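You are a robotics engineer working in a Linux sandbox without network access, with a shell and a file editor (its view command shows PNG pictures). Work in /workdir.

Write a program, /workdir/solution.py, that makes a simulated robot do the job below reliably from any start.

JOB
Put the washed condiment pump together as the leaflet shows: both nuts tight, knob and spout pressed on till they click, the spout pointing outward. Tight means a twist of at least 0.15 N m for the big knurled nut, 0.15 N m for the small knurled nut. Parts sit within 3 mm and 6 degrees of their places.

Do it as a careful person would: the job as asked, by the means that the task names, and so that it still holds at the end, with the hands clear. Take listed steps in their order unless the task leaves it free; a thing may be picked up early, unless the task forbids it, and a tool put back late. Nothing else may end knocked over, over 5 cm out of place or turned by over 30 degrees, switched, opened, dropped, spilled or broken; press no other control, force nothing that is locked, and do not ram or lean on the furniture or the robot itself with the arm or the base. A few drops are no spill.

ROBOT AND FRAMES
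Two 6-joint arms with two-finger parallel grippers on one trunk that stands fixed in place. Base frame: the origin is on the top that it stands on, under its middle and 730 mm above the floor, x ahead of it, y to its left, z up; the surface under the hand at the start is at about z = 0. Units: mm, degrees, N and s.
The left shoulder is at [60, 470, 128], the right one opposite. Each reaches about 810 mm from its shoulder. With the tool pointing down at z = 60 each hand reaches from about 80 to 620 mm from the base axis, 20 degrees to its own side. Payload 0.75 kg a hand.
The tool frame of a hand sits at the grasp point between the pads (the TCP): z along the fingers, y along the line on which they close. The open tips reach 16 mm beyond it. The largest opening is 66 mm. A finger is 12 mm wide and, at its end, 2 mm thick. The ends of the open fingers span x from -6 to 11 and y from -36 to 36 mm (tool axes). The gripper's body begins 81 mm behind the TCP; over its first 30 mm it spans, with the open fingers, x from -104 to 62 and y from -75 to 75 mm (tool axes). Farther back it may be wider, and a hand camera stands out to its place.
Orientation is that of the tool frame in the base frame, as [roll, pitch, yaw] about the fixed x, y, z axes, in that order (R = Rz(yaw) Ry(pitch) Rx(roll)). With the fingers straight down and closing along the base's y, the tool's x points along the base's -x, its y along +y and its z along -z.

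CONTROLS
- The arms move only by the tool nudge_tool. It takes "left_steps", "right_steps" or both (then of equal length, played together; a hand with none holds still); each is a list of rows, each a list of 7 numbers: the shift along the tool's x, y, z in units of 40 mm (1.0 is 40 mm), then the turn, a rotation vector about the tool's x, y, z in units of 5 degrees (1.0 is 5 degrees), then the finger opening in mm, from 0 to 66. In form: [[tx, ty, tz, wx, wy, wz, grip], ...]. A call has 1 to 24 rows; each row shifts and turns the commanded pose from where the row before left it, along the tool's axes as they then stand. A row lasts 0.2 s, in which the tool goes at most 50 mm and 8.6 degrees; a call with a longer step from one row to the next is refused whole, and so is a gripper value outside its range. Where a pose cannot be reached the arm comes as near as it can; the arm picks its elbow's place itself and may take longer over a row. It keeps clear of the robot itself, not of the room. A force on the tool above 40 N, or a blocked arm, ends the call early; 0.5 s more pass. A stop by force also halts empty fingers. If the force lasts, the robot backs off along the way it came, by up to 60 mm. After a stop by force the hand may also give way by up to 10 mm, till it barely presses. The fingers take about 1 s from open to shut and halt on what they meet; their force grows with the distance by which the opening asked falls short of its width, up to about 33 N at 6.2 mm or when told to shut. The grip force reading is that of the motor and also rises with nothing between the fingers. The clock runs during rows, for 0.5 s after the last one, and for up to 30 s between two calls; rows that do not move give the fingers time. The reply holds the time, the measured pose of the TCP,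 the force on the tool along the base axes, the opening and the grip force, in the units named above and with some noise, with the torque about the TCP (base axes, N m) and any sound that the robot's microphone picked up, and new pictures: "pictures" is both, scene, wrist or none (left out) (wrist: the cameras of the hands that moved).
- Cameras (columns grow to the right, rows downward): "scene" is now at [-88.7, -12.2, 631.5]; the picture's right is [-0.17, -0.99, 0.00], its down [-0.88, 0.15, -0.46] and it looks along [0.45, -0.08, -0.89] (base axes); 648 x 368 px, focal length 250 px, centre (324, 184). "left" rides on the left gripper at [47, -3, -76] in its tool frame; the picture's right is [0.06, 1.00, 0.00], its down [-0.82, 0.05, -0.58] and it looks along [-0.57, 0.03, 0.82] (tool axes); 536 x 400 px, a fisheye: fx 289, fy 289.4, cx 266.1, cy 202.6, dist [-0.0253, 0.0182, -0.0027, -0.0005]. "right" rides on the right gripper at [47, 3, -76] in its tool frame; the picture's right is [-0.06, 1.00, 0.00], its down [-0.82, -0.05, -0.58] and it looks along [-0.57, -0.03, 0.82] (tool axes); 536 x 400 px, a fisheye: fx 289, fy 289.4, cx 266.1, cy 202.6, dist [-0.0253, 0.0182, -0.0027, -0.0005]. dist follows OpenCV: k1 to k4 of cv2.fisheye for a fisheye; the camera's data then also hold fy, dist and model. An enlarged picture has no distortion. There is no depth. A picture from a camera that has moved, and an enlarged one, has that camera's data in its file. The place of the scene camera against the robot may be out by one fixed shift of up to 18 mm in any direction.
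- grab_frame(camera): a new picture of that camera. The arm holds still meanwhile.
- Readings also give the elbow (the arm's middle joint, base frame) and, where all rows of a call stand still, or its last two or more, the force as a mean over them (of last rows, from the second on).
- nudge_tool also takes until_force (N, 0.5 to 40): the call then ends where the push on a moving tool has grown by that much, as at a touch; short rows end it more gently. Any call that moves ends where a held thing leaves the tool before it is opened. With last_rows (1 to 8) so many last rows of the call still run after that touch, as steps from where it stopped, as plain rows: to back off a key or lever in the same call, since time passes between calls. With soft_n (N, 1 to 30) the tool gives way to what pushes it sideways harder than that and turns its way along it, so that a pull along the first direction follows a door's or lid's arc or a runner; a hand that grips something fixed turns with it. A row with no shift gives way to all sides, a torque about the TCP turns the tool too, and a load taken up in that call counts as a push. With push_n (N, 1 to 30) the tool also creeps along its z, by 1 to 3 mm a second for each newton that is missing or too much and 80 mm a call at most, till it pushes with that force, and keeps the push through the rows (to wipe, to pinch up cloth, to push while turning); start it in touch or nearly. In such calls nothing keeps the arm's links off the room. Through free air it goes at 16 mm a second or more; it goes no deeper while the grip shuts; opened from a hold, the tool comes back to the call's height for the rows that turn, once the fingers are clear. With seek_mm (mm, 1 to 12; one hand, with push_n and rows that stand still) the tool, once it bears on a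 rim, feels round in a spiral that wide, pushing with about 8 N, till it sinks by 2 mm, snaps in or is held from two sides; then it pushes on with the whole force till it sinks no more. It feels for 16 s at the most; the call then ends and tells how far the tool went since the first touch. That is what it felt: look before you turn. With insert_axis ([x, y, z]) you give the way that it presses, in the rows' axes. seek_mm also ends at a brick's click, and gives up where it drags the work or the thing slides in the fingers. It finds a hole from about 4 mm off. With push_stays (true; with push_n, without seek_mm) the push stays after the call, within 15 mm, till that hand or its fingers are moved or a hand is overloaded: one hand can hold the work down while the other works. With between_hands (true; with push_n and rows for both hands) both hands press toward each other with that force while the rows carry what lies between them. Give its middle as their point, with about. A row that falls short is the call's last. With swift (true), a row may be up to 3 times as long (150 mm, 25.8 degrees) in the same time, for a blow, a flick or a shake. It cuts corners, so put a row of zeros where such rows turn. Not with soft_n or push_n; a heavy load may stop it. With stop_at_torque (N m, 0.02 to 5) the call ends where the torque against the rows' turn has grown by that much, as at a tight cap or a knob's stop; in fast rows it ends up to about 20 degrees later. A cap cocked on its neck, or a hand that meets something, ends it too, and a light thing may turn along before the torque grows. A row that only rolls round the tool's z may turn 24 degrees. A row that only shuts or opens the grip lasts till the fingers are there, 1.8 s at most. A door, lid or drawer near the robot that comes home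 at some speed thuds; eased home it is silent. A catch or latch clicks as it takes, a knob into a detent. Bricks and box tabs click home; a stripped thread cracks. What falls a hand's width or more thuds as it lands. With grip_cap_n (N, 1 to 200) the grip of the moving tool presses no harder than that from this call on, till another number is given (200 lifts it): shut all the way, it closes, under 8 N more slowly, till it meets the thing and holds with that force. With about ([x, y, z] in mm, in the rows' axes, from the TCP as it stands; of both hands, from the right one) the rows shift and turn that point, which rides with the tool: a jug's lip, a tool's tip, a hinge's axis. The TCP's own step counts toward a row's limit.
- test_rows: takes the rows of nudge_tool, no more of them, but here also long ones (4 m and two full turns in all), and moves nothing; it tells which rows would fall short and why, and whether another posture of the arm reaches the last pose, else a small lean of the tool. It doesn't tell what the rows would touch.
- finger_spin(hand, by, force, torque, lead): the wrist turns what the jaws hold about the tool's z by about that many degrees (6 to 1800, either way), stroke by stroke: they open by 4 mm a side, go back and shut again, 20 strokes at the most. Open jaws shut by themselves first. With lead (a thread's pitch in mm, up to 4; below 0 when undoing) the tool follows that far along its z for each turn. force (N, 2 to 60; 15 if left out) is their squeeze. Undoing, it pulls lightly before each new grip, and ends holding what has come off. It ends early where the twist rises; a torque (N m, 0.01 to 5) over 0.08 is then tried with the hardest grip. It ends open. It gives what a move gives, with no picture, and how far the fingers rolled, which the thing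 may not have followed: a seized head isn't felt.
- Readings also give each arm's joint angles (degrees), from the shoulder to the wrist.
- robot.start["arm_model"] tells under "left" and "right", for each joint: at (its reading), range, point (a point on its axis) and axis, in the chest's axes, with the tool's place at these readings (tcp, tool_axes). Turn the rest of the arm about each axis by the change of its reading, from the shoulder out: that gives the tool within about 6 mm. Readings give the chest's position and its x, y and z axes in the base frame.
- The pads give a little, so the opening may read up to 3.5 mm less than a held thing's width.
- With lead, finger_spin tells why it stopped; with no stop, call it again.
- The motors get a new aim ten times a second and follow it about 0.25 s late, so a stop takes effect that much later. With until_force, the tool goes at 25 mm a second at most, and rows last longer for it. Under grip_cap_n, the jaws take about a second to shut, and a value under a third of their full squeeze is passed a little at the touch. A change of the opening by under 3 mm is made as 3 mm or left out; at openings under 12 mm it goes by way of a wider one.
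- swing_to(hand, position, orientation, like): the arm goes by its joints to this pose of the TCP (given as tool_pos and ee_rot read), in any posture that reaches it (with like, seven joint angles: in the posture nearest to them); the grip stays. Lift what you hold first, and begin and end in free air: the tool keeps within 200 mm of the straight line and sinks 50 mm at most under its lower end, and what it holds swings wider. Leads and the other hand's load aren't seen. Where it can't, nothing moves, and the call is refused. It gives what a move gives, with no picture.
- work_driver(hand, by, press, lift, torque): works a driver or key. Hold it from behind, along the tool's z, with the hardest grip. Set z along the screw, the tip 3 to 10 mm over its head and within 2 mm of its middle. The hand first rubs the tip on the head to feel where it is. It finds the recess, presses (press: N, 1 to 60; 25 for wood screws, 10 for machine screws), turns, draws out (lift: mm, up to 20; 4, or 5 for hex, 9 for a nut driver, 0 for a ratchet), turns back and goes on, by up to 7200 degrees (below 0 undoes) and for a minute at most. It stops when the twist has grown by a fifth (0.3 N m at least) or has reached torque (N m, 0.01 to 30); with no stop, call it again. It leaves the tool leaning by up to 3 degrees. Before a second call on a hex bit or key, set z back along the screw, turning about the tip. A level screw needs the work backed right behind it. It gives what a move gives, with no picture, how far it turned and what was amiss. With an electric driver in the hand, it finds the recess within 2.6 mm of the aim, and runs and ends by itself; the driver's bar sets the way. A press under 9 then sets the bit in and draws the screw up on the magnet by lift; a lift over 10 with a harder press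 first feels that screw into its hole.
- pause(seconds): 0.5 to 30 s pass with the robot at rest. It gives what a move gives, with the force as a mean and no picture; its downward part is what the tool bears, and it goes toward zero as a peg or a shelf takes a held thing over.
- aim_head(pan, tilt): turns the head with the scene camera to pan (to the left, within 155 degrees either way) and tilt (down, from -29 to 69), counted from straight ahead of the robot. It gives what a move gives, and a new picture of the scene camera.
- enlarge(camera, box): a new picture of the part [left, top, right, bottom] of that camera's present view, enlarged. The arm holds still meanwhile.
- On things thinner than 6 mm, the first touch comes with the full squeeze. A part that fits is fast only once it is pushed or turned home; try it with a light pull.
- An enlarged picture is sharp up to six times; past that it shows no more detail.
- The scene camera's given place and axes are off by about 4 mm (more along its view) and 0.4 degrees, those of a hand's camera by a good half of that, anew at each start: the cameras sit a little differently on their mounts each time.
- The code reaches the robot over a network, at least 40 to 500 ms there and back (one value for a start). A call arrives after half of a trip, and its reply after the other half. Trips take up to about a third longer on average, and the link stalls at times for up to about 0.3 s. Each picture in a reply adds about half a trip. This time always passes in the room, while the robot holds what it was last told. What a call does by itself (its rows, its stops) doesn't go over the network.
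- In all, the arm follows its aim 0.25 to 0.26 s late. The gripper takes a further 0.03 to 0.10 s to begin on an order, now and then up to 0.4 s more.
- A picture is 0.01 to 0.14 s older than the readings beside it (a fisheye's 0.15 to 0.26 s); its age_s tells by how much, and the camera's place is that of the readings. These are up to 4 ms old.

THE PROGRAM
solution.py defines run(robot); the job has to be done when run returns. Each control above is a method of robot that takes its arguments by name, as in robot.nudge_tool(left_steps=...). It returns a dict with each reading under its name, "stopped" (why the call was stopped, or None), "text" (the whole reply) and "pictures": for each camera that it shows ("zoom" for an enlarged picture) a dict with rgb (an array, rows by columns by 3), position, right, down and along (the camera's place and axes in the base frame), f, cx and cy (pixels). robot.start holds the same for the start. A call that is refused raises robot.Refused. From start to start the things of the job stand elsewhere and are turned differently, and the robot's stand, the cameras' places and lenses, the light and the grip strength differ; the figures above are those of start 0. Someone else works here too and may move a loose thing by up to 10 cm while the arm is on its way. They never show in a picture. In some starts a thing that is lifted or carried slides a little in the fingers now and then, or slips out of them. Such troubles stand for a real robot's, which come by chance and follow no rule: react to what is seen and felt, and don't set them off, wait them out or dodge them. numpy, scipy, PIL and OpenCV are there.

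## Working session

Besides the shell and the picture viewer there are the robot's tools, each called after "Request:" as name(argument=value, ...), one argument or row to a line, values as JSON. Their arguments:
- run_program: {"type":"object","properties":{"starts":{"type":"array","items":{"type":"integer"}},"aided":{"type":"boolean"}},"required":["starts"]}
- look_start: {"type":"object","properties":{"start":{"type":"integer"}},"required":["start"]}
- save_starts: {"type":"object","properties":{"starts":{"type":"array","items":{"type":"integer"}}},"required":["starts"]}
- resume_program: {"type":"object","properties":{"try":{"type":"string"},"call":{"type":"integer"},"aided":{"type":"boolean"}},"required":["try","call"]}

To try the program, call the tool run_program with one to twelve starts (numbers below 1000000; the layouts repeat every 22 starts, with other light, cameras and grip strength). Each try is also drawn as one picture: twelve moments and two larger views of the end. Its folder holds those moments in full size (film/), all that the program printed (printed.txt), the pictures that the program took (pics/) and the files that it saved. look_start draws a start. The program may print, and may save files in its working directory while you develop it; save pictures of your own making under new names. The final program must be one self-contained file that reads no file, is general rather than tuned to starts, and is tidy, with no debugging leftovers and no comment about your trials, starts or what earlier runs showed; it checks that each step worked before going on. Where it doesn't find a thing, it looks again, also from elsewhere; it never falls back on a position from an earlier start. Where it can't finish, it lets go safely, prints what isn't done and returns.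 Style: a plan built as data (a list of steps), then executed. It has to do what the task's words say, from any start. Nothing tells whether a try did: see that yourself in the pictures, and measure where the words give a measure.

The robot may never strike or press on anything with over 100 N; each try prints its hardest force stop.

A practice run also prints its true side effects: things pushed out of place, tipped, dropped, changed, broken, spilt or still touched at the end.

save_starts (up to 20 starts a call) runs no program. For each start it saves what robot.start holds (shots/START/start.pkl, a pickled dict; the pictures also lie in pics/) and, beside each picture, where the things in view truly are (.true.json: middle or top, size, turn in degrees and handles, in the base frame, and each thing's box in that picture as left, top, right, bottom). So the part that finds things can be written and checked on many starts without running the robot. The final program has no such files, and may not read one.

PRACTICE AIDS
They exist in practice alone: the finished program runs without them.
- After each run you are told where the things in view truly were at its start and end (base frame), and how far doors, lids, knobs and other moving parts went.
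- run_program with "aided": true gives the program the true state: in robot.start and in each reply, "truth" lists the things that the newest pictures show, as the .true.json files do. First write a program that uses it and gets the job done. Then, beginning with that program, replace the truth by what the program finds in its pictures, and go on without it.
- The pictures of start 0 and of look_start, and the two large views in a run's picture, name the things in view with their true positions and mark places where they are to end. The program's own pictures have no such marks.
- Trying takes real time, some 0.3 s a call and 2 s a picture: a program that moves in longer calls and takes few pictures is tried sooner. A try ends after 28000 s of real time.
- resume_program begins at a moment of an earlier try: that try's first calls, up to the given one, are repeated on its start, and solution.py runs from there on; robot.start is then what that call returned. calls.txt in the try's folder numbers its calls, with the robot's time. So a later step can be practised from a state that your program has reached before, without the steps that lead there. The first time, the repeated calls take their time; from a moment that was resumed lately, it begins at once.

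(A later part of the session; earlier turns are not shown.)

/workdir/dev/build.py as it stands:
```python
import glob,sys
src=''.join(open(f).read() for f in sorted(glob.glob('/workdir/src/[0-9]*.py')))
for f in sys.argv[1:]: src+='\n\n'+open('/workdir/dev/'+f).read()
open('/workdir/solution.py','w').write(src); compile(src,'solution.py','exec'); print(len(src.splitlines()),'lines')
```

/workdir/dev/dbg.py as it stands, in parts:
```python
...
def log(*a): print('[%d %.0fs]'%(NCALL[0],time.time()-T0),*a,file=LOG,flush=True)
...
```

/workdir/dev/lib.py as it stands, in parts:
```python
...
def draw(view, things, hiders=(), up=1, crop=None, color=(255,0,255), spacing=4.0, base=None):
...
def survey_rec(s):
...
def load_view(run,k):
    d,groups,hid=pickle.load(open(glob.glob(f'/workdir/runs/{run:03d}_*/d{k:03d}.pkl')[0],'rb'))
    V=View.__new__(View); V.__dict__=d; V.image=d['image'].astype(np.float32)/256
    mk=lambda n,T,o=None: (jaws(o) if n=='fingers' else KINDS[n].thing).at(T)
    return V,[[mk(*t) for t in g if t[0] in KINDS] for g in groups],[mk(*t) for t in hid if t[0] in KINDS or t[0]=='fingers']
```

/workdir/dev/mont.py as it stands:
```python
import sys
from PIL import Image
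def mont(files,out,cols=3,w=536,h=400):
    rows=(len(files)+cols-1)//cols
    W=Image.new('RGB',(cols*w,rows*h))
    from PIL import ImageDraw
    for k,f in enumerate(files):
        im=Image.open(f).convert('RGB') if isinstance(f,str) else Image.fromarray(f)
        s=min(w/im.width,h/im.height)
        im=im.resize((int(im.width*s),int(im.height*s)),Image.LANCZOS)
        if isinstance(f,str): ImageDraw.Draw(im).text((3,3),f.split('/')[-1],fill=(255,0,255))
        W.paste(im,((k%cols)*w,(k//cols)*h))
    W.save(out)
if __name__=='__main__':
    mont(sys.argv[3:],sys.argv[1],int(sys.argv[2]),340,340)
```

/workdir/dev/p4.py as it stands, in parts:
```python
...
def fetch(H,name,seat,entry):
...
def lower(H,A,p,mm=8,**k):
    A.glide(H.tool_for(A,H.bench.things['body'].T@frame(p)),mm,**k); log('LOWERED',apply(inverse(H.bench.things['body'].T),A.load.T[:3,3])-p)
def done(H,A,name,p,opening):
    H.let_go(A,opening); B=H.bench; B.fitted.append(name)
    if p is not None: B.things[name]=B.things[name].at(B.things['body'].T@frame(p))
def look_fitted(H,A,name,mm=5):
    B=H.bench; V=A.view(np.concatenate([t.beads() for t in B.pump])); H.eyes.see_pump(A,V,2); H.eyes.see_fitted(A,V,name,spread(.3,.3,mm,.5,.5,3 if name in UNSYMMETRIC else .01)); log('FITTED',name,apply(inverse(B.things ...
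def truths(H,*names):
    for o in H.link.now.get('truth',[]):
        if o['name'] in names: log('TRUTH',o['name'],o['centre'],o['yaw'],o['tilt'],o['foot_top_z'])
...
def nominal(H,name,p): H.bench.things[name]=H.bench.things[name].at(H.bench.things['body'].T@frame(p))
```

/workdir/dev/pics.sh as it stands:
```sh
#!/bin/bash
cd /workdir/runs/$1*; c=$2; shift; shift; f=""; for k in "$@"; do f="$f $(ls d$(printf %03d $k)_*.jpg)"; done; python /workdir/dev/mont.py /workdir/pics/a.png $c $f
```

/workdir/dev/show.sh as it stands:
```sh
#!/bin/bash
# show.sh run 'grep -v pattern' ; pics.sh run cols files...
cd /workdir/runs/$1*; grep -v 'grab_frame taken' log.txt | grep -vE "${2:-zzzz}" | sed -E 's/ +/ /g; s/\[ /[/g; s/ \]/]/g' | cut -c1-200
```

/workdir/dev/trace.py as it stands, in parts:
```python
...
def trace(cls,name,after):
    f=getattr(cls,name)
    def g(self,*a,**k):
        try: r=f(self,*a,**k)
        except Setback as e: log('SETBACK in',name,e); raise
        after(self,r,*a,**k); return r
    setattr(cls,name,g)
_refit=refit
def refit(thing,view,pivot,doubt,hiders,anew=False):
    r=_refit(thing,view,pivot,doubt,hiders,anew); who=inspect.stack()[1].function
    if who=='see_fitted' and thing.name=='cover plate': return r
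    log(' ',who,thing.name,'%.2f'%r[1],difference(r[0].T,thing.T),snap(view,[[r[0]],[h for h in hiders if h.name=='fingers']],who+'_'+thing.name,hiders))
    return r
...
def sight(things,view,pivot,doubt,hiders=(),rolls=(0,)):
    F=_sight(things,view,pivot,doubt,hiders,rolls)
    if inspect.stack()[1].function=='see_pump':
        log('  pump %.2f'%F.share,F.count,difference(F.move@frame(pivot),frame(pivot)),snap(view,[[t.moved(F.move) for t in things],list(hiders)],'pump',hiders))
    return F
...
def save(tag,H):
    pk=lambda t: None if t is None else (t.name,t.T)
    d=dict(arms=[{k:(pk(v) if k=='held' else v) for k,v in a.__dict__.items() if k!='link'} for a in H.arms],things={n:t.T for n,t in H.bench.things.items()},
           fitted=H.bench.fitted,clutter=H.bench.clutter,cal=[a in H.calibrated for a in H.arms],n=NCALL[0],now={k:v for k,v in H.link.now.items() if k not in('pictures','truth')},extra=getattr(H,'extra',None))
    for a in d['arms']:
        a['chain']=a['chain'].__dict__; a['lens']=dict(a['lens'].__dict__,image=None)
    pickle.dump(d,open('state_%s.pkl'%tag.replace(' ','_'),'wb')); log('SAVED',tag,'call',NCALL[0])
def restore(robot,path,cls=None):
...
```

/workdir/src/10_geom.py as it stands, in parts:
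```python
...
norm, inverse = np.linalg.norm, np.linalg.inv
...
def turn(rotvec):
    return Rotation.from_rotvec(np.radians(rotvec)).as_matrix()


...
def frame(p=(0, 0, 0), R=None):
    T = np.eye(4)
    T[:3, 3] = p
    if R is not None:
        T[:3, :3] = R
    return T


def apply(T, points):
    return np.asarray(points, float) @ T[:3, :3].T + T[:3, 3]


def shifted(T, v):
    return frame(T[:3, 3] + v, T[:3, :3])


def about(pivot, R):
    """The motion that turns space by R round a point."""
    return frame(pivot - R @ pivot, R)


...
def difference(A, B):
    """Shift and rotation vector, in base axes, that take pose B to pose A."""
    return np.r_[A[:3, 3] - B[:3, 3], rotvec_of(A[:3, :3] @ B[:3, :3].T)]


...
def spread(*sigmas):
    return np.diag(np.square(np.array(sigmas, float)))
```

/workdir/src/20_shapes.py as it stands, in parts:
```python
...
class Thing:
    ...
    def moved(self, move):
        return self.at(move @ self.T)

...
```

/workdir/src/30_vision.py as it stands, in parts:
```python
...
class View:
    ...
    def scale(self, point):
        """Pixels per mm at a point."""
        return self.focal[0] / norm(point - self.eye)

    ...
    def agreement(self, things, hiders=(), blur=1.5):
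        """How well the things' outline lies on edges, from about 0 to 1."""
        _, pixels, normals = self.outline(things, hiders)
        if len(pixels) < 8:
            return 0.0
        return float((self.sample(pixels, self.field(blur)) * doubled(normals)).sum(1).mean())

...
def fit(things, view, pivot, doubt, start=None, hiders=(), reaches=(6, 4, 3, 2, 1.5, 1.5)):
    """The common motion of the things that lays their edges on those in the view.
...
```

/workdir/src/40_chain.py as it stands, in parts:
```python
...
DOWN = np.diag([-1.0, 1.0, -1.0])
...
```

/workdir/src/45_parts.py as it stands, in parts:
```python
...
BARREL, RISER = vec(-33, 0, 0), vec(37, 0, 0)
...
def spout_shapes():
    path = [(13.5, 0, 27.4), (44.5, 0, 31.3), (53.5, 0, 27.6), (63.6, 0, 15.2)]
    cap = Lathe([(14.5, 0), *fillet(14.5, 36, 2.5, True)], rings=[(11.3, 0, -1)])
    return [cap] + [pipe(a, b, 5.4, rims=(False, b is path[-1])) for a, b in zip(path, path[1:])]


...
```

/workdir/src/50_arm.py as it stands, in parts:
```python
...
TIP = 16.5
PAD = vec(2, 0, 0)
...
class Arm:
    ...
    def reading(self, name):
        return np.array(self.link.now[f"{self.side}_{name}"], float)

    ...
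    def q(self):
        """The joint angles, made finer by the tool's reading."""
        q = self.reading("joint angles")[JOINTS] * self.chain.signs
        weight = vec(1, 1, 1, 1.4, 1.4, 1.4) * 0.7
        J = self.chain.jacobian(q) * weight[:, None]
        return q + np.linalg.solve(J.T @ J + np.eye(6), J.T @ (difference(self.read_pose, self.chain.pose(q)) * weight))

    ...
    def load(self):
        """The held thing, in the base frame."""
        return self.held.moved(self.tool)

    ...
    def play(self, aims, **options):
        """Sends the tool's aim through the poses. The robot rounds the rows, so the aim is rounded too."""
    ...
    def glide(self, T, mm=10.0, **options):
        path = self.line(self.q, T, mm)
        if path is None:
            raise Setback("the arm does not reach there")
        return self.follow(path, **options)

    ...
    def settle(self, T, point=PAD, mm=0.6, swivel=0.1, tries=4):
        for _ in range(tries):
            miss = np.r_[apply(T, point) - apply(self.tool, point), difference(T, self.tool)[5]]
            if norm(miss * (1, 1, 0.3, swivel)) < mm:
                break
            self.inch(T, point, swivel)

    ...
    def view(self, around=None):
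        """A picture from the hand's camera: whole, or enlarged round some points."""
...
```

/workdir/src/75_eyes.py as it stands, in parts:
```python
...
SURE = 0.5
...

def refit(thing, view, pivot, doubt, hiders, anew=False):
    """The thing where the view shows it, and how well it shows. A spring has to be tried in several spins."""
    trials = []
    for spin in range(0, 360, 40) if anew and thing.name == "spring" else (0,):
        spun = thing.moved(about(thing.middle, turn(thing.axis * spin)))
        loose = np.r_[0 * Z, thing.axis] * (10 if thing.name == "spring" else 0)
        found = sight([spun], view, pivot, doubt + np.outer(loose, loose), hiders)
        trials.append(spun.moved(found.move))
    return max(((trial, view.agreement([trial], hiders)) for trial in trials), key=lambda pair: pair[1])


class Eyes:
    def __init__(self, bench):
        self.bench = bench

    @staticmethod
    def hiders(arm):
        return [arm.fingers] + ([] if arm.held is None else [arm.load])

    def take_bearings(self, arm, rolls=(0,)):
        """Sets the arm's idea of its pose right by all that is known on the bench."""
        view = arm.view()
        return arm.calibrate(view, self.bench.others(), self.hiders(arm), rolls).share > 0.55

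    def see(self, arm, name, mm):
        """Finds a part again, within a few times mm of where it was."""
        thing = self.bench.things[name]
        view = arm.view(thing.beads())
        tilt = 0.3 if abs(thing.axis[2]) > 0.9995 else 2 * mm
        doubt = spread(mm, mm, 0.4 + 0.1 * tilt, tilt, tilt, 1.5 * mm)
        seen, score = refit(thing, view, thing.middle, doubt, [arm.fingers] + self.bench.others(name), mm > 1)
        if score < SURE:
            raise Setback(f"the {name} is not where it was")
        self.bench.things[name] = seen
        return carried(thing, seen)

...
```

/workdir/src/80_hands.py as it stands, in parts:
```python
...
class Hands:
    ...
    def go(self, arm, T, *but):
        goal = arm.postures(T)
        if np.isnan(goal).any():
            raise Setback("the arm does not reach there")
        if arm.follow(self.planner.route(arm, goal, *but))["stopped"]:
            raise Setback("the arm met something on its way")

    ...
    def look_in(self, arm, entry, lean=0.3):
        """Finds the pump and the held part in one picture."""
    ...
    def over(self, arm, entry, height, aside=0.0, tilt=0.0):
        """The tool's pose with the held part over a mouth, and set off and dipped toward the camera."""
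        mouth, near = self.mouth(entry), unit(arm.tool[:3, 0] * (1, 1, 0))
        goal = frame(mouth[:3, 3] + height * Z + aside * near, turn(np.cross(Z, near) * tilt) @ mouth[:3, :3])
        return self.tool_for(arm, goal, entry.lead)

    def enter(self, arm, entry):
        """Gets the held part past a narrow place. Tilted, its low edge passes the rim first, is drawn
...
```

View /workdir/pics/a.png

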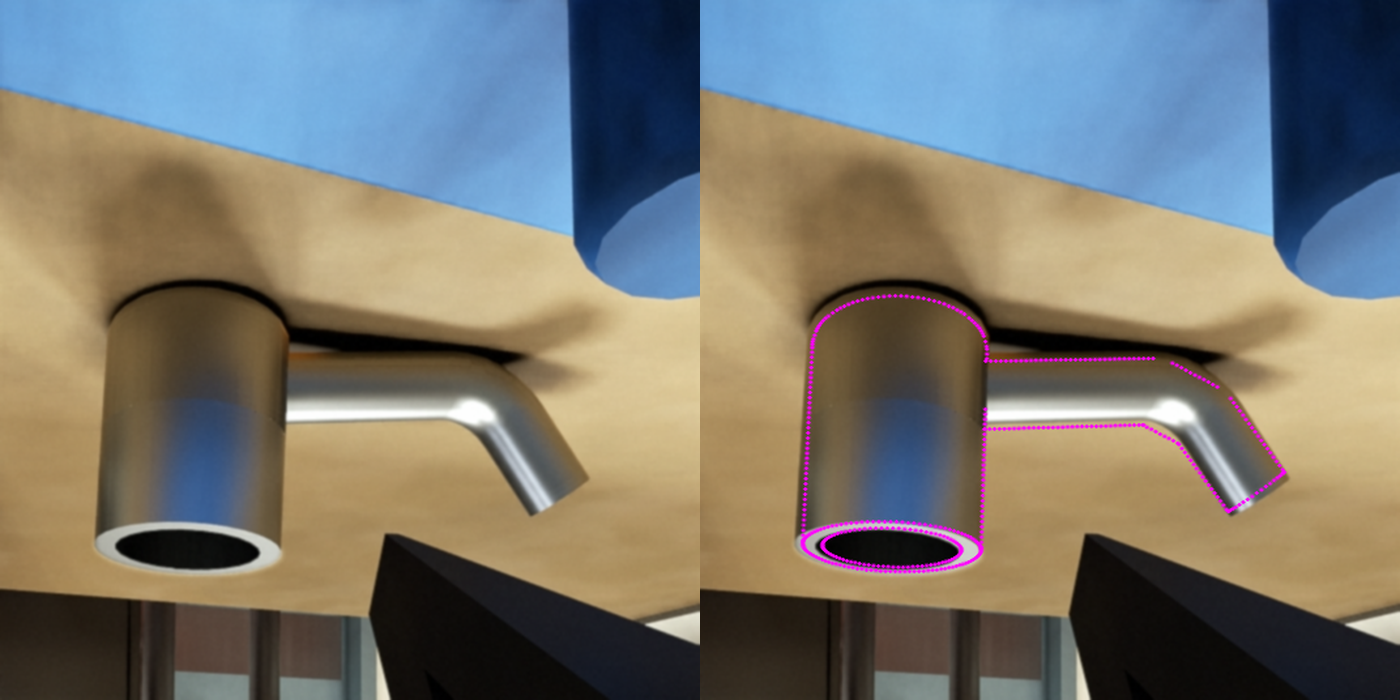

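```bash
cd /workdir; cat > dev/t27.py <<'E'
from lib import *
for s in (0,1,2,4,5,7):
    _,_,tr=survey_rec(s)
    print([ (o['size'],o['tilt'],o['foot_top_z'],o['centre']) for o in tr if o['name']=='pump spout'])
V,g,h=load_view(37,16)
t=g[0][0]
for it in range(3):
  for mm in (2,4,8):
    F=fit([t],V,t.middle,spread(mm,mm,mm,2,2,3),None,h[:1],(12,9,6,4,3,2,1.5,1.5))
    u=t.moved(F.move); print(mm,F.share,V.agreement([u],h[:1]),difference(u.T,t.T))
  t=u
print(V.eye, V.scale(t.middle))
a=np.clip(V.image,0,255).astype(np.uint8)
b=draw(V,[t],h[:1],2,30)
mont([b],'/workdir/pics/a.png',1,1000,700)
E
cd dev; python t27.py
```

```text
[([83.0, 29.0, 40.0], 178, [-4.0, 39.0], [511.0, 121.0, 17.0])]
[([83.0, 29.0, 40.0], 178, [-4.0, 39.0], [460.0, 120.0, 17.0])]
[([83.0, 29.0, 40.0], 106, [-14.0, 39.0], [214.0, -9.0, 13.0])]
[([83.0, 29.0, 40.0], 92, [-2.0, 39.0], [401.0, 33.0, 19.0])]
[([83.0, 29.0, 40.0], 92, [-2.0, 39.0], [288.0, -1.0, 19.0])]
[([83.0, 29.0, 40.0], 92, [-2.0, 39.0], [296.0, 134.0, 19.0])]
2 0.7457264957264957 0.6970054507255554 [-4.67 -2.02  1.65  0.51  0.27 -1.5 ]
4 0.7584745762711864 0.7286649942398071 [-5.21 -2.25  1.87  0.58  0.26 -1.39]
8 0.7573839662447257 0.7297874689102173 [-5.36 -2.31  1.93  0.6   0.25 -1.37]
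2 0.7637130801687764 0.7298348546028137 [-0.05 -0.02  0.02  0.   -0.   -0.  ]
4 0.759493670886076 0.7301567792892456 [-0.06 -0.02  0.02  0.   -0.01 -0.  ]
8 0.7616033755274262 0.7303452491760254 [-0.06 -0.02  0.03  0.   -0.01 -0.  ]
2 0.7658227848101266 0.7300288677215576 [ 0.01  0.   -0.    0.    0.01 -0.  ]
4 0.759493670886076 0.7301290035247803 [ 0.01  0.   -0.   -0.    0.01  0.  ]
8 0.759493670886076 0.730004072189331 [ 0.01  0.   -0.    0.    0.01  0.  ]
[379.81  55.35  77.06] 4.436366898851857
```

View /workdir/pics/a.png

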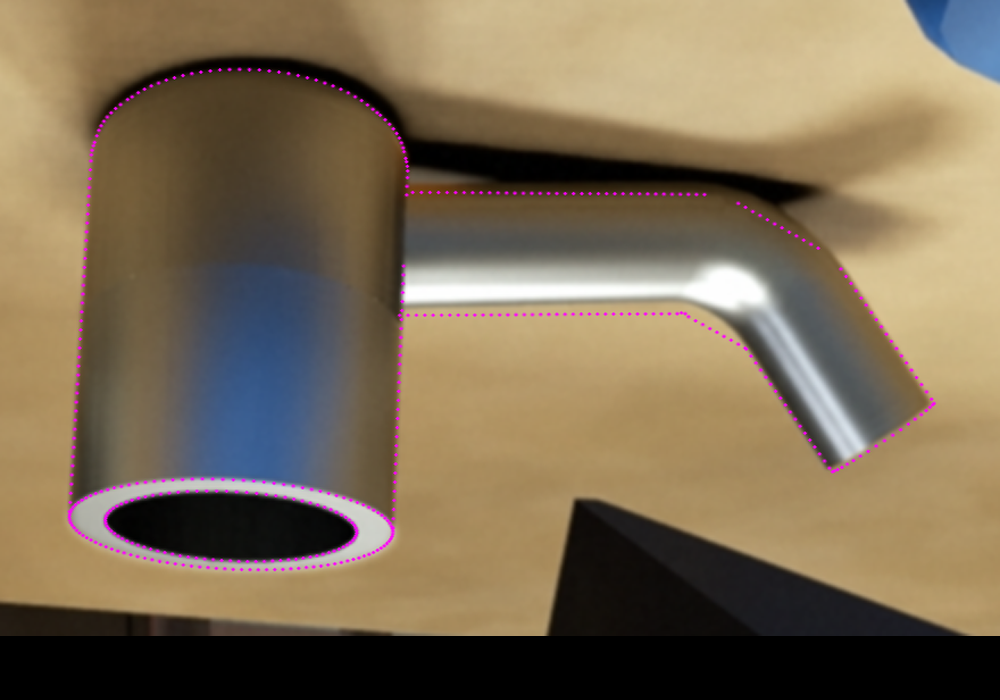

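```bash
cd /workdir; cat dev/p3.py; sed -n '/^def run/,$p' runs/037_start0/solution.py; sed -n '/^def run/,$p' runs/029_start0/solution.py; cat runs/038_start0/printed.txt | tail; grep -h TEXT runs/029_start0/log.txt | grep -v 'grab_frame taken' | cut -c1-200 | head -20
```

```text
def run(robot):
    L=Link(robot); A=Arm(L,'right')
    T=frame((364,-190,160),turn(Z*80)@DOWN)
    r=L('swing_to',hand='right',position=T[:3,3].tolist(),orientation=Rotation.from_matrix(T[:3,:3]).as_euler('xyz',True).tolist()); A.aim=T
    A.lag=vec(0,-.5,-.45,0,0,0)
    for z in (20,0,10,0): A.glide(shifted(T,z*Z),learn=.3)
    log(A.lag); lag0=A.lag.copy()
    rng=np.random.default_rng(1); Rw=turn(Z*A.q[0]); rec=[]
    foot=lambda: apply(A.read_pose,(0,0,30))
    def J(js):
        q=A.q; M=A.chain.jacobian(q); return (M[:3]+np.radians(np.cross(M[3:].T,foot()-A.read_pose[:3,3])).T)[:,js]
    def move(dq,fr,kick=0):
        q=A.q; s=np.sign(dq)*(np.abs(dq)>.02); P=lambda d:A.chain.pose(q+A.lag+d)
        A.play(([P(dq+s*kick)] if kick>0 else [P(s*kick),P(s*kick),P(s*kick/2)] if kick<0 else [])+[P(dq+s*fr)]*2+[P(dq)]); return A.q-q
    for name,js,fr,kick in (('wrist',[3,4],vec(0,0,0,.12,.2,0),0),('wristkick',[3,4],vec(0,0,0,.05,.1,0),.4),('wristback',[3,4],vec(0,0,0,.08,.15,0),-.8),('waist',[0,4],vec(.1,0,0,0,.3,0),0)):
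        log(name)
        for t in range(7):
            goal=apply(T,(0,0,30))+rng.uniform(-1.5,1.5,3)*(1,1,0); E=[]
            for k in range(7):
                e=goal-foot(); E.append((e@Rw)[:2])
                if norm(e[:2])<.3: break
                dq=np.zeros(6); dq[js]=np.linalg.solve(J(js)[:2],e[:2]); got=move(dq,fr,kick); rec.append((name,dq,got))
            p=foot(); dq=np.zeros(6); dq[1]=-5/J([1])[2,0]; q=A.q
            A.play([A.chain.pose(q+A.lag+dq*s+vec(0,.45,0,0,0,0)) for s in (0,.33,.66,1)]); d=(foot()-p)@Rw
            log('  ',' '.join('%.1f,%.1f'%tuple(e) for e in E),'| down',d)
            A.glide(shifted(T,(0,0,0)),learn=0)
    pickle.dump(rec,open('rec.pkl','wb'))
def run(robot):
    H=restore(robot,'036_start0/state_bnut.pkl'); A=H.arms[0]; B=H.bench; name='big nut'; yaw=A.q[0]
    A.grip=58; T=nut_pose(H,name,yaw); H.go(A,backed(T,70)); A.glide(backed(T,4)); A.settle(T,0*Z); save('at_bnut',H)
    for tq,by in ((.12,1400),(.17,60),(.25,60),(.35,60)):
        spin(H,A,by=by,force=15,torque=tq,lead=2); look_fitted(H,A,name,4); truths(H,'pump body','big knurled nut')
    A.glide(shifted(A.tool,70*Z)); nominal(H,name,BARREL+93*Z); save('bnut_tight',H)
    name='outlet ball'; c=fetch(H,name,RISER+127*Z,RTOP); A.glide(H.over(A,RTOP,3)); A.settle(H.over(A,RTOP,-1),mm=1); done(H,A,name,RISER+118*Z,22); look_fitted(H,A,name); truths(H,'outlet ball'); save('oball',H)
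    name='spout'; c=fetch(H,name,RISER+110*Z,RTOP); save('spout_held',H)
def run(robot):
    L=Link(robot); B=Bench(); H=Hands(L,B); A=H.arms[0]
    B.things=known_world(0); B.things['leaflet']=KINDS['leaflet'].thing.at(frame((516.6,-170.3,1.7),turn(Z*-0.4)@turn(Y*119.5)))
    for a in H.arms: H.wake(a)
    H.calibrate(A); save('cal',H)
    c=fetch(H,'inlet ball',BARREL+106*Z,MOUTH); lower(H,A,BARREL+110*Z); A.settle(H.over(A,MOUTH,-1),mm=1.5); done(H,A,'inlet ball',BARREL+18*Z,27); save('ball',H)
    c=fetch(H,'spring',BARREL+68*Z,MOUTH); H.enter(A,MOUTH._replace(slack=1.2)); lower(H,A,BARREL+68*Z); done(H,A,'spring',BARREL+18*Z,36); save('spring',H)
    c=fetch(H,'plunger',BARREL+78*Z,MOUTH); save('plunger_held',H); H.enter(A,MOUTH); lower(H,A,BARREL+82*Z); done(H,A,'plunger',BARREL+76*Z,24)
    V=A.view(np.concatenate([t.beads() for t in B.pump])); H.eyes.see_pump(A,V); H.eyes.see_fitted(A,V,'plunger',5); log(apply(inverse(B.things['body'].T),B.things['plunger'].T[:3,3])); save('plunger',H)
```

```bash
cd /workdir; python - <<'E'
import re
p='src/45_parts.py'; s=open(p).read()
s=s.replace("path = [(13.5, 0, 27.4), (44.5, 0, 31.3), (53.5, 0, 27.6), (63.6, 0, 15.2)]","path = [(13.5, 0, 28.3), (47, 0, 32.6), (52, 0, 30), (63.6, 0, 15.2)]")
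open(p,'w').write(s)
p='src/75_eyes.py'; s=open(p).read()
old=s[s.index("def refit("):s.index("class Eyes:")]
new='''def refit(thing, view, pivot, doubt, hiders, anew=False):
    """The thing where the view shows it, and how well it shows. Where it shows poorly, the doubt is
    widened. A spring has to be tried in several spins."""
    spring, trials = thing.name == "spring", []
    loose = np.r_[0 * Z, thing.axis] * (10 if spring else 0)
    for factor, handicap in ((1, 0), (9, 0.08)):
        for spin in range(0, 360, 40) if spring and (anew or handicap) else (0,):
            spun = thing.moved(about(thing.middle, turn(thing.axis * spin)))
            seen = spun.moved(sight([spun], view, pivot, factor * doubt + np.outer(loose, loose), hiders).move)
            trials.append((seen, view.agreement([seen], hiders), handicap))
        seen, score, _ = max(trials, key=lambda trial: trial[1] - trial[2])
        if score > SURE + 0.1:
            break
    return seen, score


'''
s=s.replace(old,new)
s=s.replace('''        if score < SURE:
            seen, score = refit(load, view, pivot, 9 * doubt, [arm.fingers] + self.bench.pump, True)
''','')
s=s.replace("spread(mm, mm, 0.4 + 0.1 * tilt,","spread(mm, mm, 0.6 + 0.1 * tilt,")
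open(p,'w').write(s)
E
cat > dev/p6.py <<'E'
def run(robot):
    H=restore(robot,'038_start0/state_bnut_seated.pkl'); A=H.arms[0]; B=H.bench
    A.glide(shifted(A.tool,80*Z)); nominal(H,'big nut',BARREL+93*Z)
    name='outlet ball'; c=fetch(H,name,RISER+127*Z,RTOP); A.glide(H.over(A,RTOP,3)); A.settle(H.over(A,RTOP,-1),mm=1); done(H,A,name,RISER+117*Z,22); look_fitted(H,A,name); truths(H,'outlet ball'); save('oball',H)
    name='spout'; c=fetch(H,name,RISER+110*Z,RTOP); save('spout_held',H)
    H.enter(A,RTOP); save('spout_in',H)
    for k in range(10):
        A.glide(shifted(A.tool,-4*Z),2,learn=0); V=H.look_in(A,RTOP); log('PUSH',apply(inverse(B.things['body'].T),A.load.T[:3,3]),A.reading('ft_force')); truths(H,'pump body','pump spout')
        if abs(A.reading('ft_force')[2])>20: break
E
python dev/build.py dbg.py trace.py p4.py p6.py; cd dev; python t27.py | tail -4
```

```text
1625 lines
2 0.8616352201257862 0.8311890363693237 [ 0.  0. -0.  0.  0. -0.]
4 0.8574423480083857 0.8311864733695984 [ 0.  0. -0.  0.  0.  0.]
8 0.8574423480083857 0.8312135934829712 [ 0.  0. -0.  0.  0.  0.]
[379.81  55.35  77.06] 4.425012210086702
```

Request:
resume_program(
  try="038",
  call=294,
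  aided=true,
)

```text
refused: try: one of 027_start0, 028_start0, 029_start0, 030_start0, 031_start0, 032_start0, 033_start0, 034_start0, 035_start0, 036_start0, 037_start0, 038_start0
```

Request:
resume_program(
  try="038_start0",
  call=294,
  aided=true,
)

```text
start 0: the program ran to its end; ended at 729 s after 94 calls; force stops 0; side effects: sp spout is still touched; picture: runs/039_start0/film.png
truly, at the start (base frame, mm): pump body middle [364.0, -208.0, 64.0], turned -5.0 degrees; inlet ball middle [406.0, -9.0, 18.0], turned 36.0 degrees; outlet ball middle [464.0, -43.0, 7.0], turned -135.0 degrees; spring middle [428.0, 75.0, 37.0], turned -17.0 degrees; plunger middle [116.0, 1.0, 49.0], turned -24.0 degrees; cover plate middle [451.0, -407.0, 24.0], turned -91.0 degrees; portion collar middle [267.0, -455.0, 16.0], turned 30.0 degrees; portion collar middle [467.0, -265.0, 8.0], turned 19.0 degrees; big knurled nut middle [231.0, -126.0, 11.0], turned -151.0 degrees; small knurled nut middle [331.0, -313.0, 15.0], turned -177.0 degrees; plunger knob middle [213.0, -224.0, 13.0], turned 66.0 degrees; pump spout middle [511.0, 121.0, 17.0], turned 95.0 degrees; divider middle [334.0, 380.0, 36.0], turned -90.0 degrees; dispenser lid middle [439.0, 540.0, 18.0], turned -90.0 degrees; divider middle [334.0, 347.0, 36.0], turned -90.0 degrees; label dispenser middle [304.0, 540.0, 35.0], turned -90.0 degrees
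truly, at the end (base frame, mm): pump body middle [362.0, -211.0, 64.0], turned -4.0 degrees; plunger middle [329.0, -209.0, 125.0], turned -64.0 degrees; cover plate middle [361.0, -211.0, 89.0], turned -3.0 degrees; portion collar middle [267.0, -455.0, 16.0], turned 30.0 degrees; portion collar middle [467.0, -265.0, 8.0], turned 19.0 degrees; big knurled nut middle [329.0, -209.0, 103.0], turned -61.0 degrees; small knurled nut middle [399.0, -214.0, 100.0], turned 56.0 degrees; plunger knob middle [213.0, -224.0, 13.0], turned 66.0 degrees; pump spout middle [426.0, -215.0, 137.0], turned -4.0 degrees; leaflet middle [608.0, -170.0, 133.0], turned -90.0 degrees; drying board middle [377.0, -406.0, 10.0], turned -91.0 degrees; divider middle [334.0, 380.0, 36.0], turned -90.0 degrees; label dispenser middle [304.0, 540.0, 35.0], turned -90.0 degrees; divider middle [334.0, 347.0, 36.0], turned -90.0 degrees; divider middle [334.0, 314.0, 36.0], turned -90.0 degrees; dispenser lid middle [439.0, 540.0, 18.0], turned -90.0 degrees
```

```bash
cd /workdir; dev/show.sh 039 'inch|cal |pump 0' | tail -75
```

```text
[354 236s] glide miss [-1.48 -2.84 -2.06 -0.51 -0. 0.11] F [-0.5 -2.9 -2.7]
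[357 240s] grip 0 27.5 32.8
[358 242s] glide miss [0.38 -0.22 -1.38 -0.1 -0.1 0.05] F [2.2 3. -2.2]
[359 243s] see_load spout 0.83 [-0.09 0.14 0.36 0.06 0.6 -0.62] d016_see_load_spout.jpg
[361 254s] go right [18.74 1.61 120.96 73.33 51.72 -110.79] miss [0.41 -0.85 4.84 0.56 0.43 0.11] lag [-0.03 -0.58 0.22 0.68 -0.73 0.06]
[363 258s] see_load spout 0.70 [-0.04 -0.13 0.03 -0.26 0.13 -0.14] d018_see_load_spout.jpg
[363 258s] OFFSET [4.2 18.29 24.58] lean 0.6
[363 258s] SAVED spout_held call 363
[364 261s] glide miss [1.22 0.63 0.49 0.06 0.15 -0.03] F [-0.9 1.1 -1.2]
[365 262s] see_load spout 0.76 [-0.2 0.05 0.03 0.4 0.18 -0.07] d020_see_load_spout.jpg
[365 262s] OFFSET [0.5 -0.71 9.23] lean 8.0
[366 265s] glide miss [0.13 -0.31 -0.68 0.22 0.29 -0.34] F [2.7 0. -2.4]
[368 272s] see_load spout 0.67 [0.09 -0.12 -0.01 -0.23 -0.13 -0.17] d022_see_load_spout.jpg
[368 272s] OFFSET [0.06 -0.5 -8.01] lean 0.3
[368 272s] SAVED spout_in call 368
[369 276s] glide miss [0.08 0.02 1.13 -0.09 0.14 0.18] F [-6.5 -3.5 -0.4]
[370 278s] see_load spout 0.65 [-0.03 -0.08 -0.02 -0.14 0.05 -0.08] d024_see_load_spout.jpg
[370 278s] OFFSET [0.15 -0.32 -10.73] lean 0.5
[370 278s] PUSH [37.18 -0.26 117.27] [-6.5 -3.5 -0.4]
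[370 278s] TRUTH pump body [360.0, -212.0, 64.0] -5.0 0 [0.0, 128.0]
[370 278s] TRUTH pump spout [425.0, -216.0, 137.0] -4.0 0 [117.0, 157.0]
[371 282s] glide miss [0.29 0.09 3.89 0.48 0.09 -0.05] F [-6.5 -3.5 1.9]
[372 283s] see_load spout 0.67 [-0.02 -0.11 0. -0.34 0.04 -0.15] d026_see_load_spout.jpg
[372 283s] OFFSET [0.27 -0.17 -10.83] lean 0.5
[372 283s] PUSH [37.29 -0.11 117.17] [-6.5 -3.5 1.9]
[372 283s] TRUTH pump body [361.0, -212.0, 64.0] -4.0 0 [0.0, 128.0]
[372 283s] TRUTH pump spout [425.0, -216.0, 137.0] -4.0 0 [117.0, 157.0]
[373 287s] glide miss [0.3 0.57 3.74 0.53 0.07 -0.24] F [-2.3 -3.9 1.8]
[374 288s] see_load spout 0.69 [0.01 -0.19 0.11 -0.82 0.23 -0.11] d028_see_load_spout.jpg
[374 289s] OFFSET [0.3 -0.04 -10.93] lean 0.9
[374 289s] PUSH [37.31 0.01 117.07] [-2.3 -3.9 1.8]
[374 289s] TRUTH pump body [361.0, -211.0, 64.0] -4.0 0 [0.0, 128.0]
[374 289s] TRUTH pump spout [426.0, -216.0, 137.0] -4.0 1 [116.0, 157.0]
[375 292s] glide miss [-0.03 0.04 4. 0.34 -0.2 0.13] F [-0.5 -1.9 1.]
[376 294s] see_load spout 0.67 [-0.01 -0.08 0. -0.21 0.05 -0.1] d030_see_load_spout.jpg
[376 294s] OFFSET [0.28 -0.03 -10.9] lean 0.7
[376 294s] PUSH [37.28 0.02 117.1] [-0.5 -1.9 1.]
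[376 294s] TRUTH pump body [361.0, -211.0, 64.0] -4.0 0 [0.0, 128.0]
[376 294s] TRUTH pump spout [425.0, -216.0, 137.0] -4.0 1 [116.0, 157.0]
[377 298s] glide miss [0.11 -0.11 3.86 0.45 -0.06 -0.2] F [-2.4 -2.5 3.5]
[378 300s] see_load spout 0.64 [0.01 -0.13 -0.01 -0.53 -0.04 -0.19] d032_see_load_spout.jpg
[378 300s] OFFSET [0.34 -0.04 -10.94] lean 0.7
[378 300s] PUSH [37.34 0.02 117.06] [-2.4 -2.5 3.5]
[378 300s] TRUTH pump body [361.0, -211.0, 64.0] -4.0 0 [0.0, 128.0]
[378 300s] TRUTH pump spout [426.0, -216.0, 137.0] -4.0 1 [116.0, 157.0]
[379 304s] glide miss [-0.03 0.18 3.87 0.45 -0.04 -0.17] F [-6.1 -2.3 1.7]
[380 306s] see_load spout 0.61 [0.01 -0.13 0.07 -0.53 0.05 -0.3] d034_see_load_spout.jpg
[380 306s] OFFSET [0.26 -0.01 -10.97] lean 0.8
[380 306s] PUSH [37.26 0.04 117.03] [-6.1 -2.3 1.7]
[380 306s] TRUTH pump body [361.0, -211.0, 64.0] -4.0 0 [0.0, 128.0]
[380 306s] TRUTH pump spout [426.0, -215.0, 137.0] -4.0 1 [116.0, 157.0]
[381 311s] glide miss [0.44 -0.18 3.85 0.41 0.1 -0.3] F [-1.9 -3.2 1.8]
[382 313s] see_load spout 0.62 [-0.04 -0.08 0. -0.33 0.08 -0.35] d036_see_load_spout.jpg
[382 313s] OFFSET [0.31 0.03 -10.99] lean 0.9
[382 313s] PUSH [37.3 0.08 117.01] [-1.9 -3.2 1.8]
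[382 313s] TRUTH pump body [361.0, -211.0, 64.0] -4.0 0 [0.0, 128.0]
[382 313s] TRUTH pump spout [426.0, -215.0, 137.0] -4.0 1 [116.0, 157.0]
[383 317s] glide miss [0.36 0.21 3.87 0.33 0.01 -0.19] F [-3.7 -4.3 3.6]
[384 319s] see_load spout 0.60 [-0.01 -0.13 0.04 -0.57 0.06 -0.48] d038_see_load_spout.jpg
[384 319s] OFFSET [0.36 0.03 -11.07] lean 1.1
[384 319s] PUSH [37.34 0.09 116.93] [-3.7 -4.3 3.6]
[384 319s] TRUTH pump body [362.0, -211.0, 64.0] -4.0 0 [0.0, 128.0]
[384 319s] TRUTH pump spout [426.0, -215.0, 137.0] -4.0 1 [116.0, 157.0]
[385 323s] glide miss [-0.05 0.02 3.95 0.43 -0.08 -0.3] F [-4.9 -3. 1.8]
[386 324s] see_load spout 0.59 [-0. -0.08 0. -0.31 0.04 -0.4] d040_see_load_spout.jpg
[386 324s] OFFSET [0.36 0.04 -11.07] lean 1.0
[386 324s] PUSH [37.35 0.09 116.93] [-4.9 -3. 1.8]
[386 324s] TRUTH pump body [362.0, -211.0, 64.0] -4.0 0 [0.0, 128.0]
[386 324s] TRUTH pump spout [426.0, -215.0, 137.0] -4.0 1 [116.0, 157.0]
[387 329s] glide miss [0.09 -0.07 3.97 0.42 0.05 -0.16] F [-5.2 -3.3 3.8]
[388 330s] see_load spout 0.67 [-0.07 0. 0.05 -0.07 0.16 -0.36] d042_see_load_spout.jpg
[388 330s] OFFSET [0.36 0.13 -11.03] lean 1.0
[388 330s] PUSH [37.34 0.18 116.97] [-5.2 -3.3 3.8]
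[388 330s] TRUTH pump body [362.0, -211.0, 64.0] -4.0 0 [0.0, 128.0]
[388 330s] TRUTH pump spout [426.0, -215.0, 137.0] -4.0 1 [116.0, 157.0]
```

View /workdir/runs/039_start0/film.png

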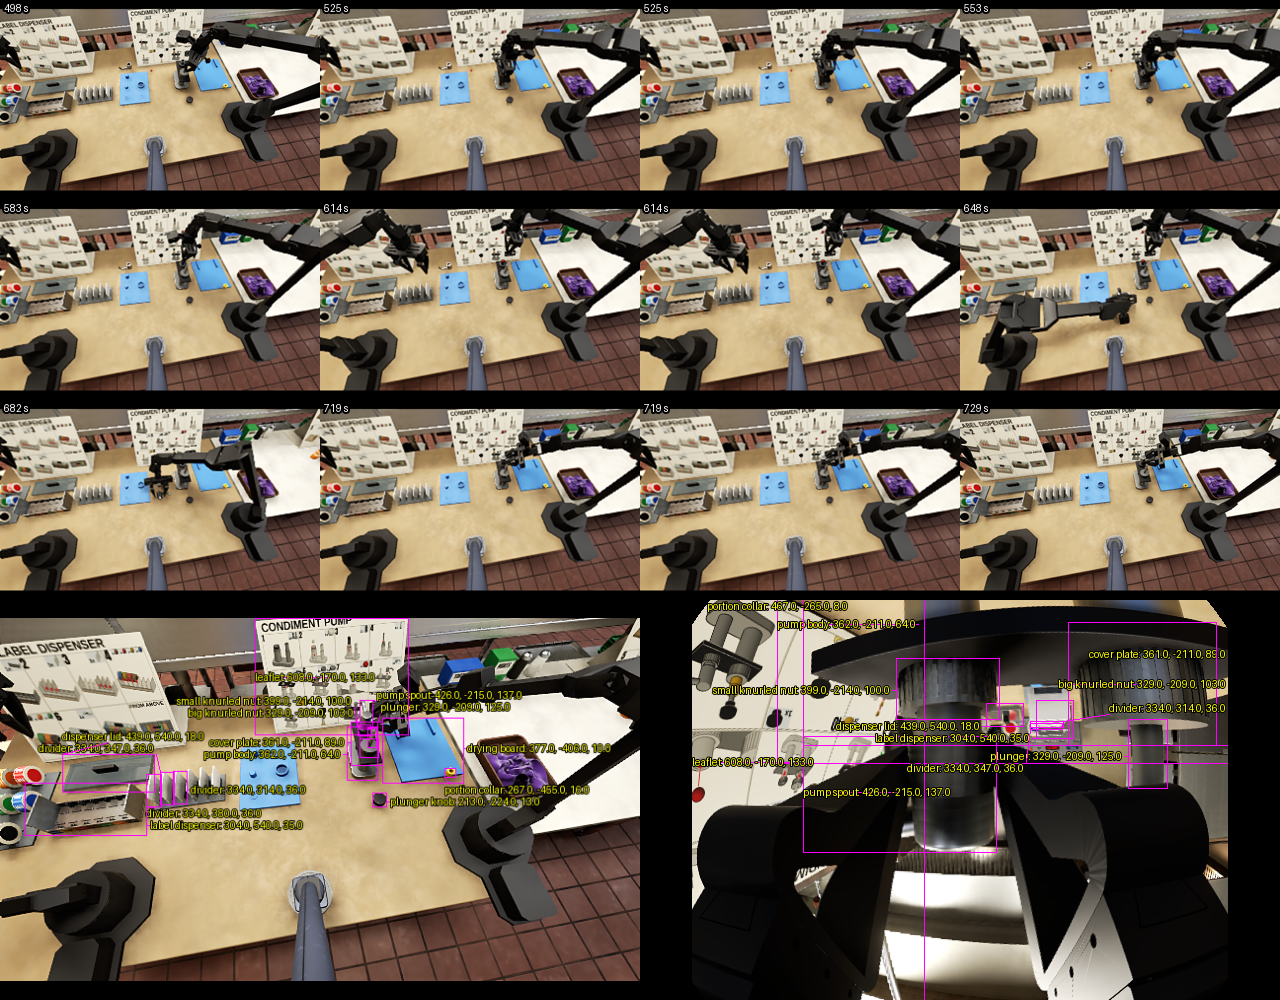

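```bash
cd /workdir; dev/show.sh 039 'inch|cal |pump 0|glide' | head -42
cat > dev/p6.py <<'E'
def run(robot):
    H=restore(robot,'039_start0/state_spout_in.pkl'); A=H.arms[0]; B=H.bench; name='spout'
    lower(H,A,RISER+116*Z); done(H,A,name,RISER+117*Z,40); look_fitted(H,A,name,1); truths(H,'pump body','pump spout')
    A.grip=0
    top=lambda h: frame(apply(B.things[name].T,36*Z)+(TIP+h)*Z-turn(Z*A.q[0])@DOWN@PAD,turn(Z*A.q[0])@DOWN)
    H.go(A,top(25)); H.eyes.take_bearings(A); look_fitted(H,A,name,1); A.glide(top(3)); A.settle(top(2),mm=1); save('over_spout',H)
    T=top(0)
    for k in range(1,14):
        A.trace([shifted(T,-3*k*Z)],2,ease=False) if k==1 else A.play([shifted(A.aim,-3*Z)]*2); log('PUSH',3*k,difference(A.tool,T),A.reading('ft_force')); 
        H.link('grab_frame',camera='right'); truths(H,'pump body','pump spout')
        if A.reading('ft_force')[2]>30: break
    A.glide(shifted(T,30*Z),learn=0); look_fitted(H,A,name,4); truths(H,'pump body','pump spout'); save('spout',H)
E
python dev/build.py dbg.py trace.py p4.py p6.py
```

```text
[295 83s] PLAN outlet ball direct right cost 6.6 open 30 tilt -10.0 [47.68 48.76 53.87 -3.72 68.38 -0.02] [34.82 10.32 92.98 4.58 71.47 -55.43] [396.67 -214.45 127.51]
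[296 87s] go right [47.9 43.66 52.8 -3.66 75.01 -0.37] miss [-2.49 0.28 0.38 -0.34 0.31 0.51] lag [-0.13 -0.17 -0.27 0.13 -0.14 0.37]
[298 90s] see outlet ball 0.86 [-0.21 -0.02 -0.05 0. -0. 0.] d001_see_outlet_ball.jpg
[301 94s] see outlet ball 0.87 [-0.01 0.04 -0.03 0. -0. 0.] d002_see_outlet_ball.jpg
[304 98s] grip 0 12.2 32.8
[306 101s] see_load outlet ball 0.89 [0.06 0.03 0.32 0.07 -0.07 0.] d003_see_load_outlet_ball.jpg
[307 106s] go right [36.28 10.6 88.09 3.46 75.41 -53.09] miss [0.85 -1.85 2.16 0.24 -0.29 -0.15] lag [-0.17 -0.47 0.14 -0.03 -0.41 0.53]
[309 110s] see_load outlet ball 0.94 [-0.04 0.06 -0.09 0.08 0.02 -0.] d005_see_load_outlet_ball.jpg
[309 110s] OFFSET [1.42 10.43 22.61] lean 0.6
[312 115s] grip 22 22.1 0.0
[314 119s] see_fitted outlet ball 0.00 [0. 0. 0. 0. 0. 0.] d007_see_fitted_outlet_ball.jpg
[314 119s] FITTED outlet ball [37. 0. 117.] 0.2 body [359.96 -211.79 -0.04] -4.8
[314 119s] TRUTH outlet ball [398.0, -215.0, 124.0] -95.0 1 [117.0, 131.0]
[314 119s] SAVED oball call 314
[314 128s] PLAN spout relay left cost 28.6 open 45 tilt 130.0 [-54.39 44.31 73.51 58.65 58.19 -99.32] [-83.23 46.98 65.52 43.24 68.7 79.95] [251.02 -63.38 14.5]
[315 136s] go left [-48.91 3.46 74.37 0.09 102.89 -48.94] miss [2.31 2.61 -2.61 0.6 0.41 0.05] lag [-0.2 -0.62 -0.55 -0.04 -0.01 -0.18]
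[317 142s] go left [-51.19 16.12 65.89 -1.37 98.74 27.6] miss [-0.49 -1.98 -2.24 0.25 0.23 0.02] lag [-0.12 -0.81 -0.45 -0.03 -0.07 -0.09]
[319 147s] go left [-66.41 30.63 47.44 13.86 103.89 86.41] miss [-2.78 -2.07 -0.91 0.2 0.04 -0.33] lag [0.05 -0.94 -0.31 -0.05 -0.16 -0.09]
[322 156s] go left [-32.55 -13.08 106.71 -21.36 85.28 -92.13] miss [0.39 0.63 2.34 -0.26 -0.73 -0.01] lag [0.04 -0.74 -0.31 -0.12 -0.07 -0.14]
[324 161s] go left [-58.3 38.94 77.26 54.9 62.74 -100.41] miss [-2.86 0.29 -4.1 -0.17 0.49 0.04] lag [0.09 -0.73 -0.55 0.02 0.06 0.02]
[326 165s] see spout 0.70 [-0.93 2.09 2.51 0.15 0.38 -0.03] d009_see_spout.jpg
[329 170s] see spout 0.81 [-1.05 -0.38 0.98 0.02 -0.05 -0.19] d010_see_spout.jpg
[333 176s] grip 0 27.9 32.9
[335 179s] see_load spout 0.81 [-0.26 1. 0.01 -0.42 0.14 -0.11] d011_see_load_spout.jpg
[337 191s] go left [-81.71 44.21 65.95 40.1 69.45 82.47] miss [0.2 1.33 -1.49 0.28 -0.09 -0.14] lag [0.04 -1.35 -0.37 0.33 0.05 -0.31]
[339 194s] see_load spout 0.72 [0.1 -0.07 0.24 0.04 0.15 0.01] d012_see_load_spout.jpg
[342 200s] grip 45 44.9 0.0
[344 202s] see spout 0.80 [0.19 -0.22 -0.43 -0.7 1.81 -0.37] d013_see_spout.jpg
[346 210s] go left [3.01 -16.4 95.2 -1.42 100.97 2.07] miss [-1.47 1.33 5.29 0.27 -0.89 -0.18] lag [-0.06 -1.09 -0.33 0.1 0.08 -0.19]
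[346 218s] PLAN spout direct right cost 11.0 open 45 tilt -60.0 [53.52 41.93 71.95 20.77 88.6 45.63] [16.3 4.79 126.14 77.92 51.27 -121.59] [396.82 -214.47 109.97]
[348 227s] go right [51.41 43.08 60.77 19.59 99.09 47.92] miss [-0.49 0.23 -2.19 -0.74 -0.13 0.27] lag [-0.2 -0.69 0.42 0.11 -0.52 0.49]
[350 229s] see spout 0.71 [0.59 -0.24 0.6 2.1 -0.41 0.51] d014_see_spout.jpg
[353 235s] see spout 0.76 [-0.05 0.23 -0.17 -0.31 0.06 -0.19] d015_see_spout.jpg
[357 240s] grip 0 27.5 32.8
[359 243s] see_load spout 0.83 [-0.09 0.14 0.36 0.06 0.6 -0.62] d016_see_load_spout.jpg
[361 254s] go right [18.74 1.61 120.96 73.33 51.72 -110.79] miss [0.41 -0.85 4.84 0.56 0.43 0.11] lag [-0.03 -0.58 0.22 0.68 -0.73 0.06]
[363 258s] see_load spout 0.70 [-0.04 -0.13 0.03 -0.26 0.13 -0.14] d018_see_load_spout.jpg
[363 258s] OFFSET [4.2 18.29 24.58] lean 0.6
[363 258s] SAVED spout_held call 363
[365 262s] see_load spout 0.76 [-0.2 0.05 0.03 0.4 0.18 -0.07] d020_see_load_spout.jpg
[365 262s] OFFSET [0.5 -0.71 9.23] lean 8.0
[368 272s] see_load spout 0.67 [0.09 -0.12 -0.01 -0.23 -0.13 -0.17] d022_see_load_spout.jpg
1628 lines
```

Request:
resume_program(
  try="039_start0",
  call=368,
  aided=true,
)

```text
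start 0: the program ran to its end; ended at 738 s after 33 calls; force stops 0; side effects: none; picture: runs/040_start0/film.png
truly, at the start (base frame, mm): pump body middle [364.0, -208.0, 64.0], turned -5.0 degrees; inlet ball middle [406.0, -9.0, 18.0], turned 36.0 degrees; outlet ball middle [464.0, -43.0, 7.0], turned -135.0 degrees; spring middle [428.0, 75.0, 37.0], turned -17.0 degrees; plunger middle [116.0, 1.0, 49.0], turned -24.0 degrees; cover plate middle [451.0, -407.0, 24.0], turned -91.0 degrees; portion collar middle [267.0, -455.0, 16.0], turned 30.0 degrees; portion collar middle [467.0, -265.0, 8.0], turned 19.0 degrees; big knurled nut middle [231.0, -126.0, 11.0], turned -151.0 degrees; small knurled nut middle [331.0, -313.0, 15.0], turned -177.0 degrees; plunger knob middle [213.0, -224.0, 13.0], turned 66.0 degrees; pump spout middle [511.0, 121.0, 17.0], turned 95.0 degrees; divider middle [334.0, 380.0, 36.0], turned -90.0 degrees; dispenser lid middle [439.0, 540.0, 18.0], turned -90.0 degrees; divider middle [334.0, 347.0, 36.0], turned -90.0 degrees; label dispenser middle [304.0, 540.0, 35.0], turned -90.0 degrees
truly, at the end (base frame, mm): pump body middle [361.0, -212.0, 64.0], turned -4.0 degrees; outlet ball middle [398.0, -215.0, 124.0], turned -95.0 degrees; plunger middle [328.0, -209.0, 125.0], turned -64.0 degrees; cover plate middle [360.0, -212.0, 89.0], turned -3.0 degrees; portion collar middle [267.0, -455.0, 16.0], turned 30.0 degrees; portion collar middle [467.0, -265.0, 8.0], turned 19.0 degrees; big knurled nut middle [328.0, -209.0, 103.0], turned -62.0 degrees; small knurled nut middle [398.0, -214.0, 100.0], turned 56.0 degrees; plunger knob middle [213.0, -224.0, 13.0], turned 66.0 degrees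; pump spout middle [425.0, -214.0, 135.0], turned 0.0 degrees; leaflet middle [608.0, -170.0, 133.0], turned -90.0 degrees; drying board middle [377.0, -406.0, 10.0], turned -91.0 degrees; divider middle [334.0, 380.0, 36.0], turned -90.0 degrees; label dispenser middle [304.0, 540.0, 35.0], turned -90.0 degrees; divider middle [334.0, 347.0, 36.0], turned -90.0 degrees; divider middle [334.0, 314.0, 36.0], turned -90.0 degrees
```

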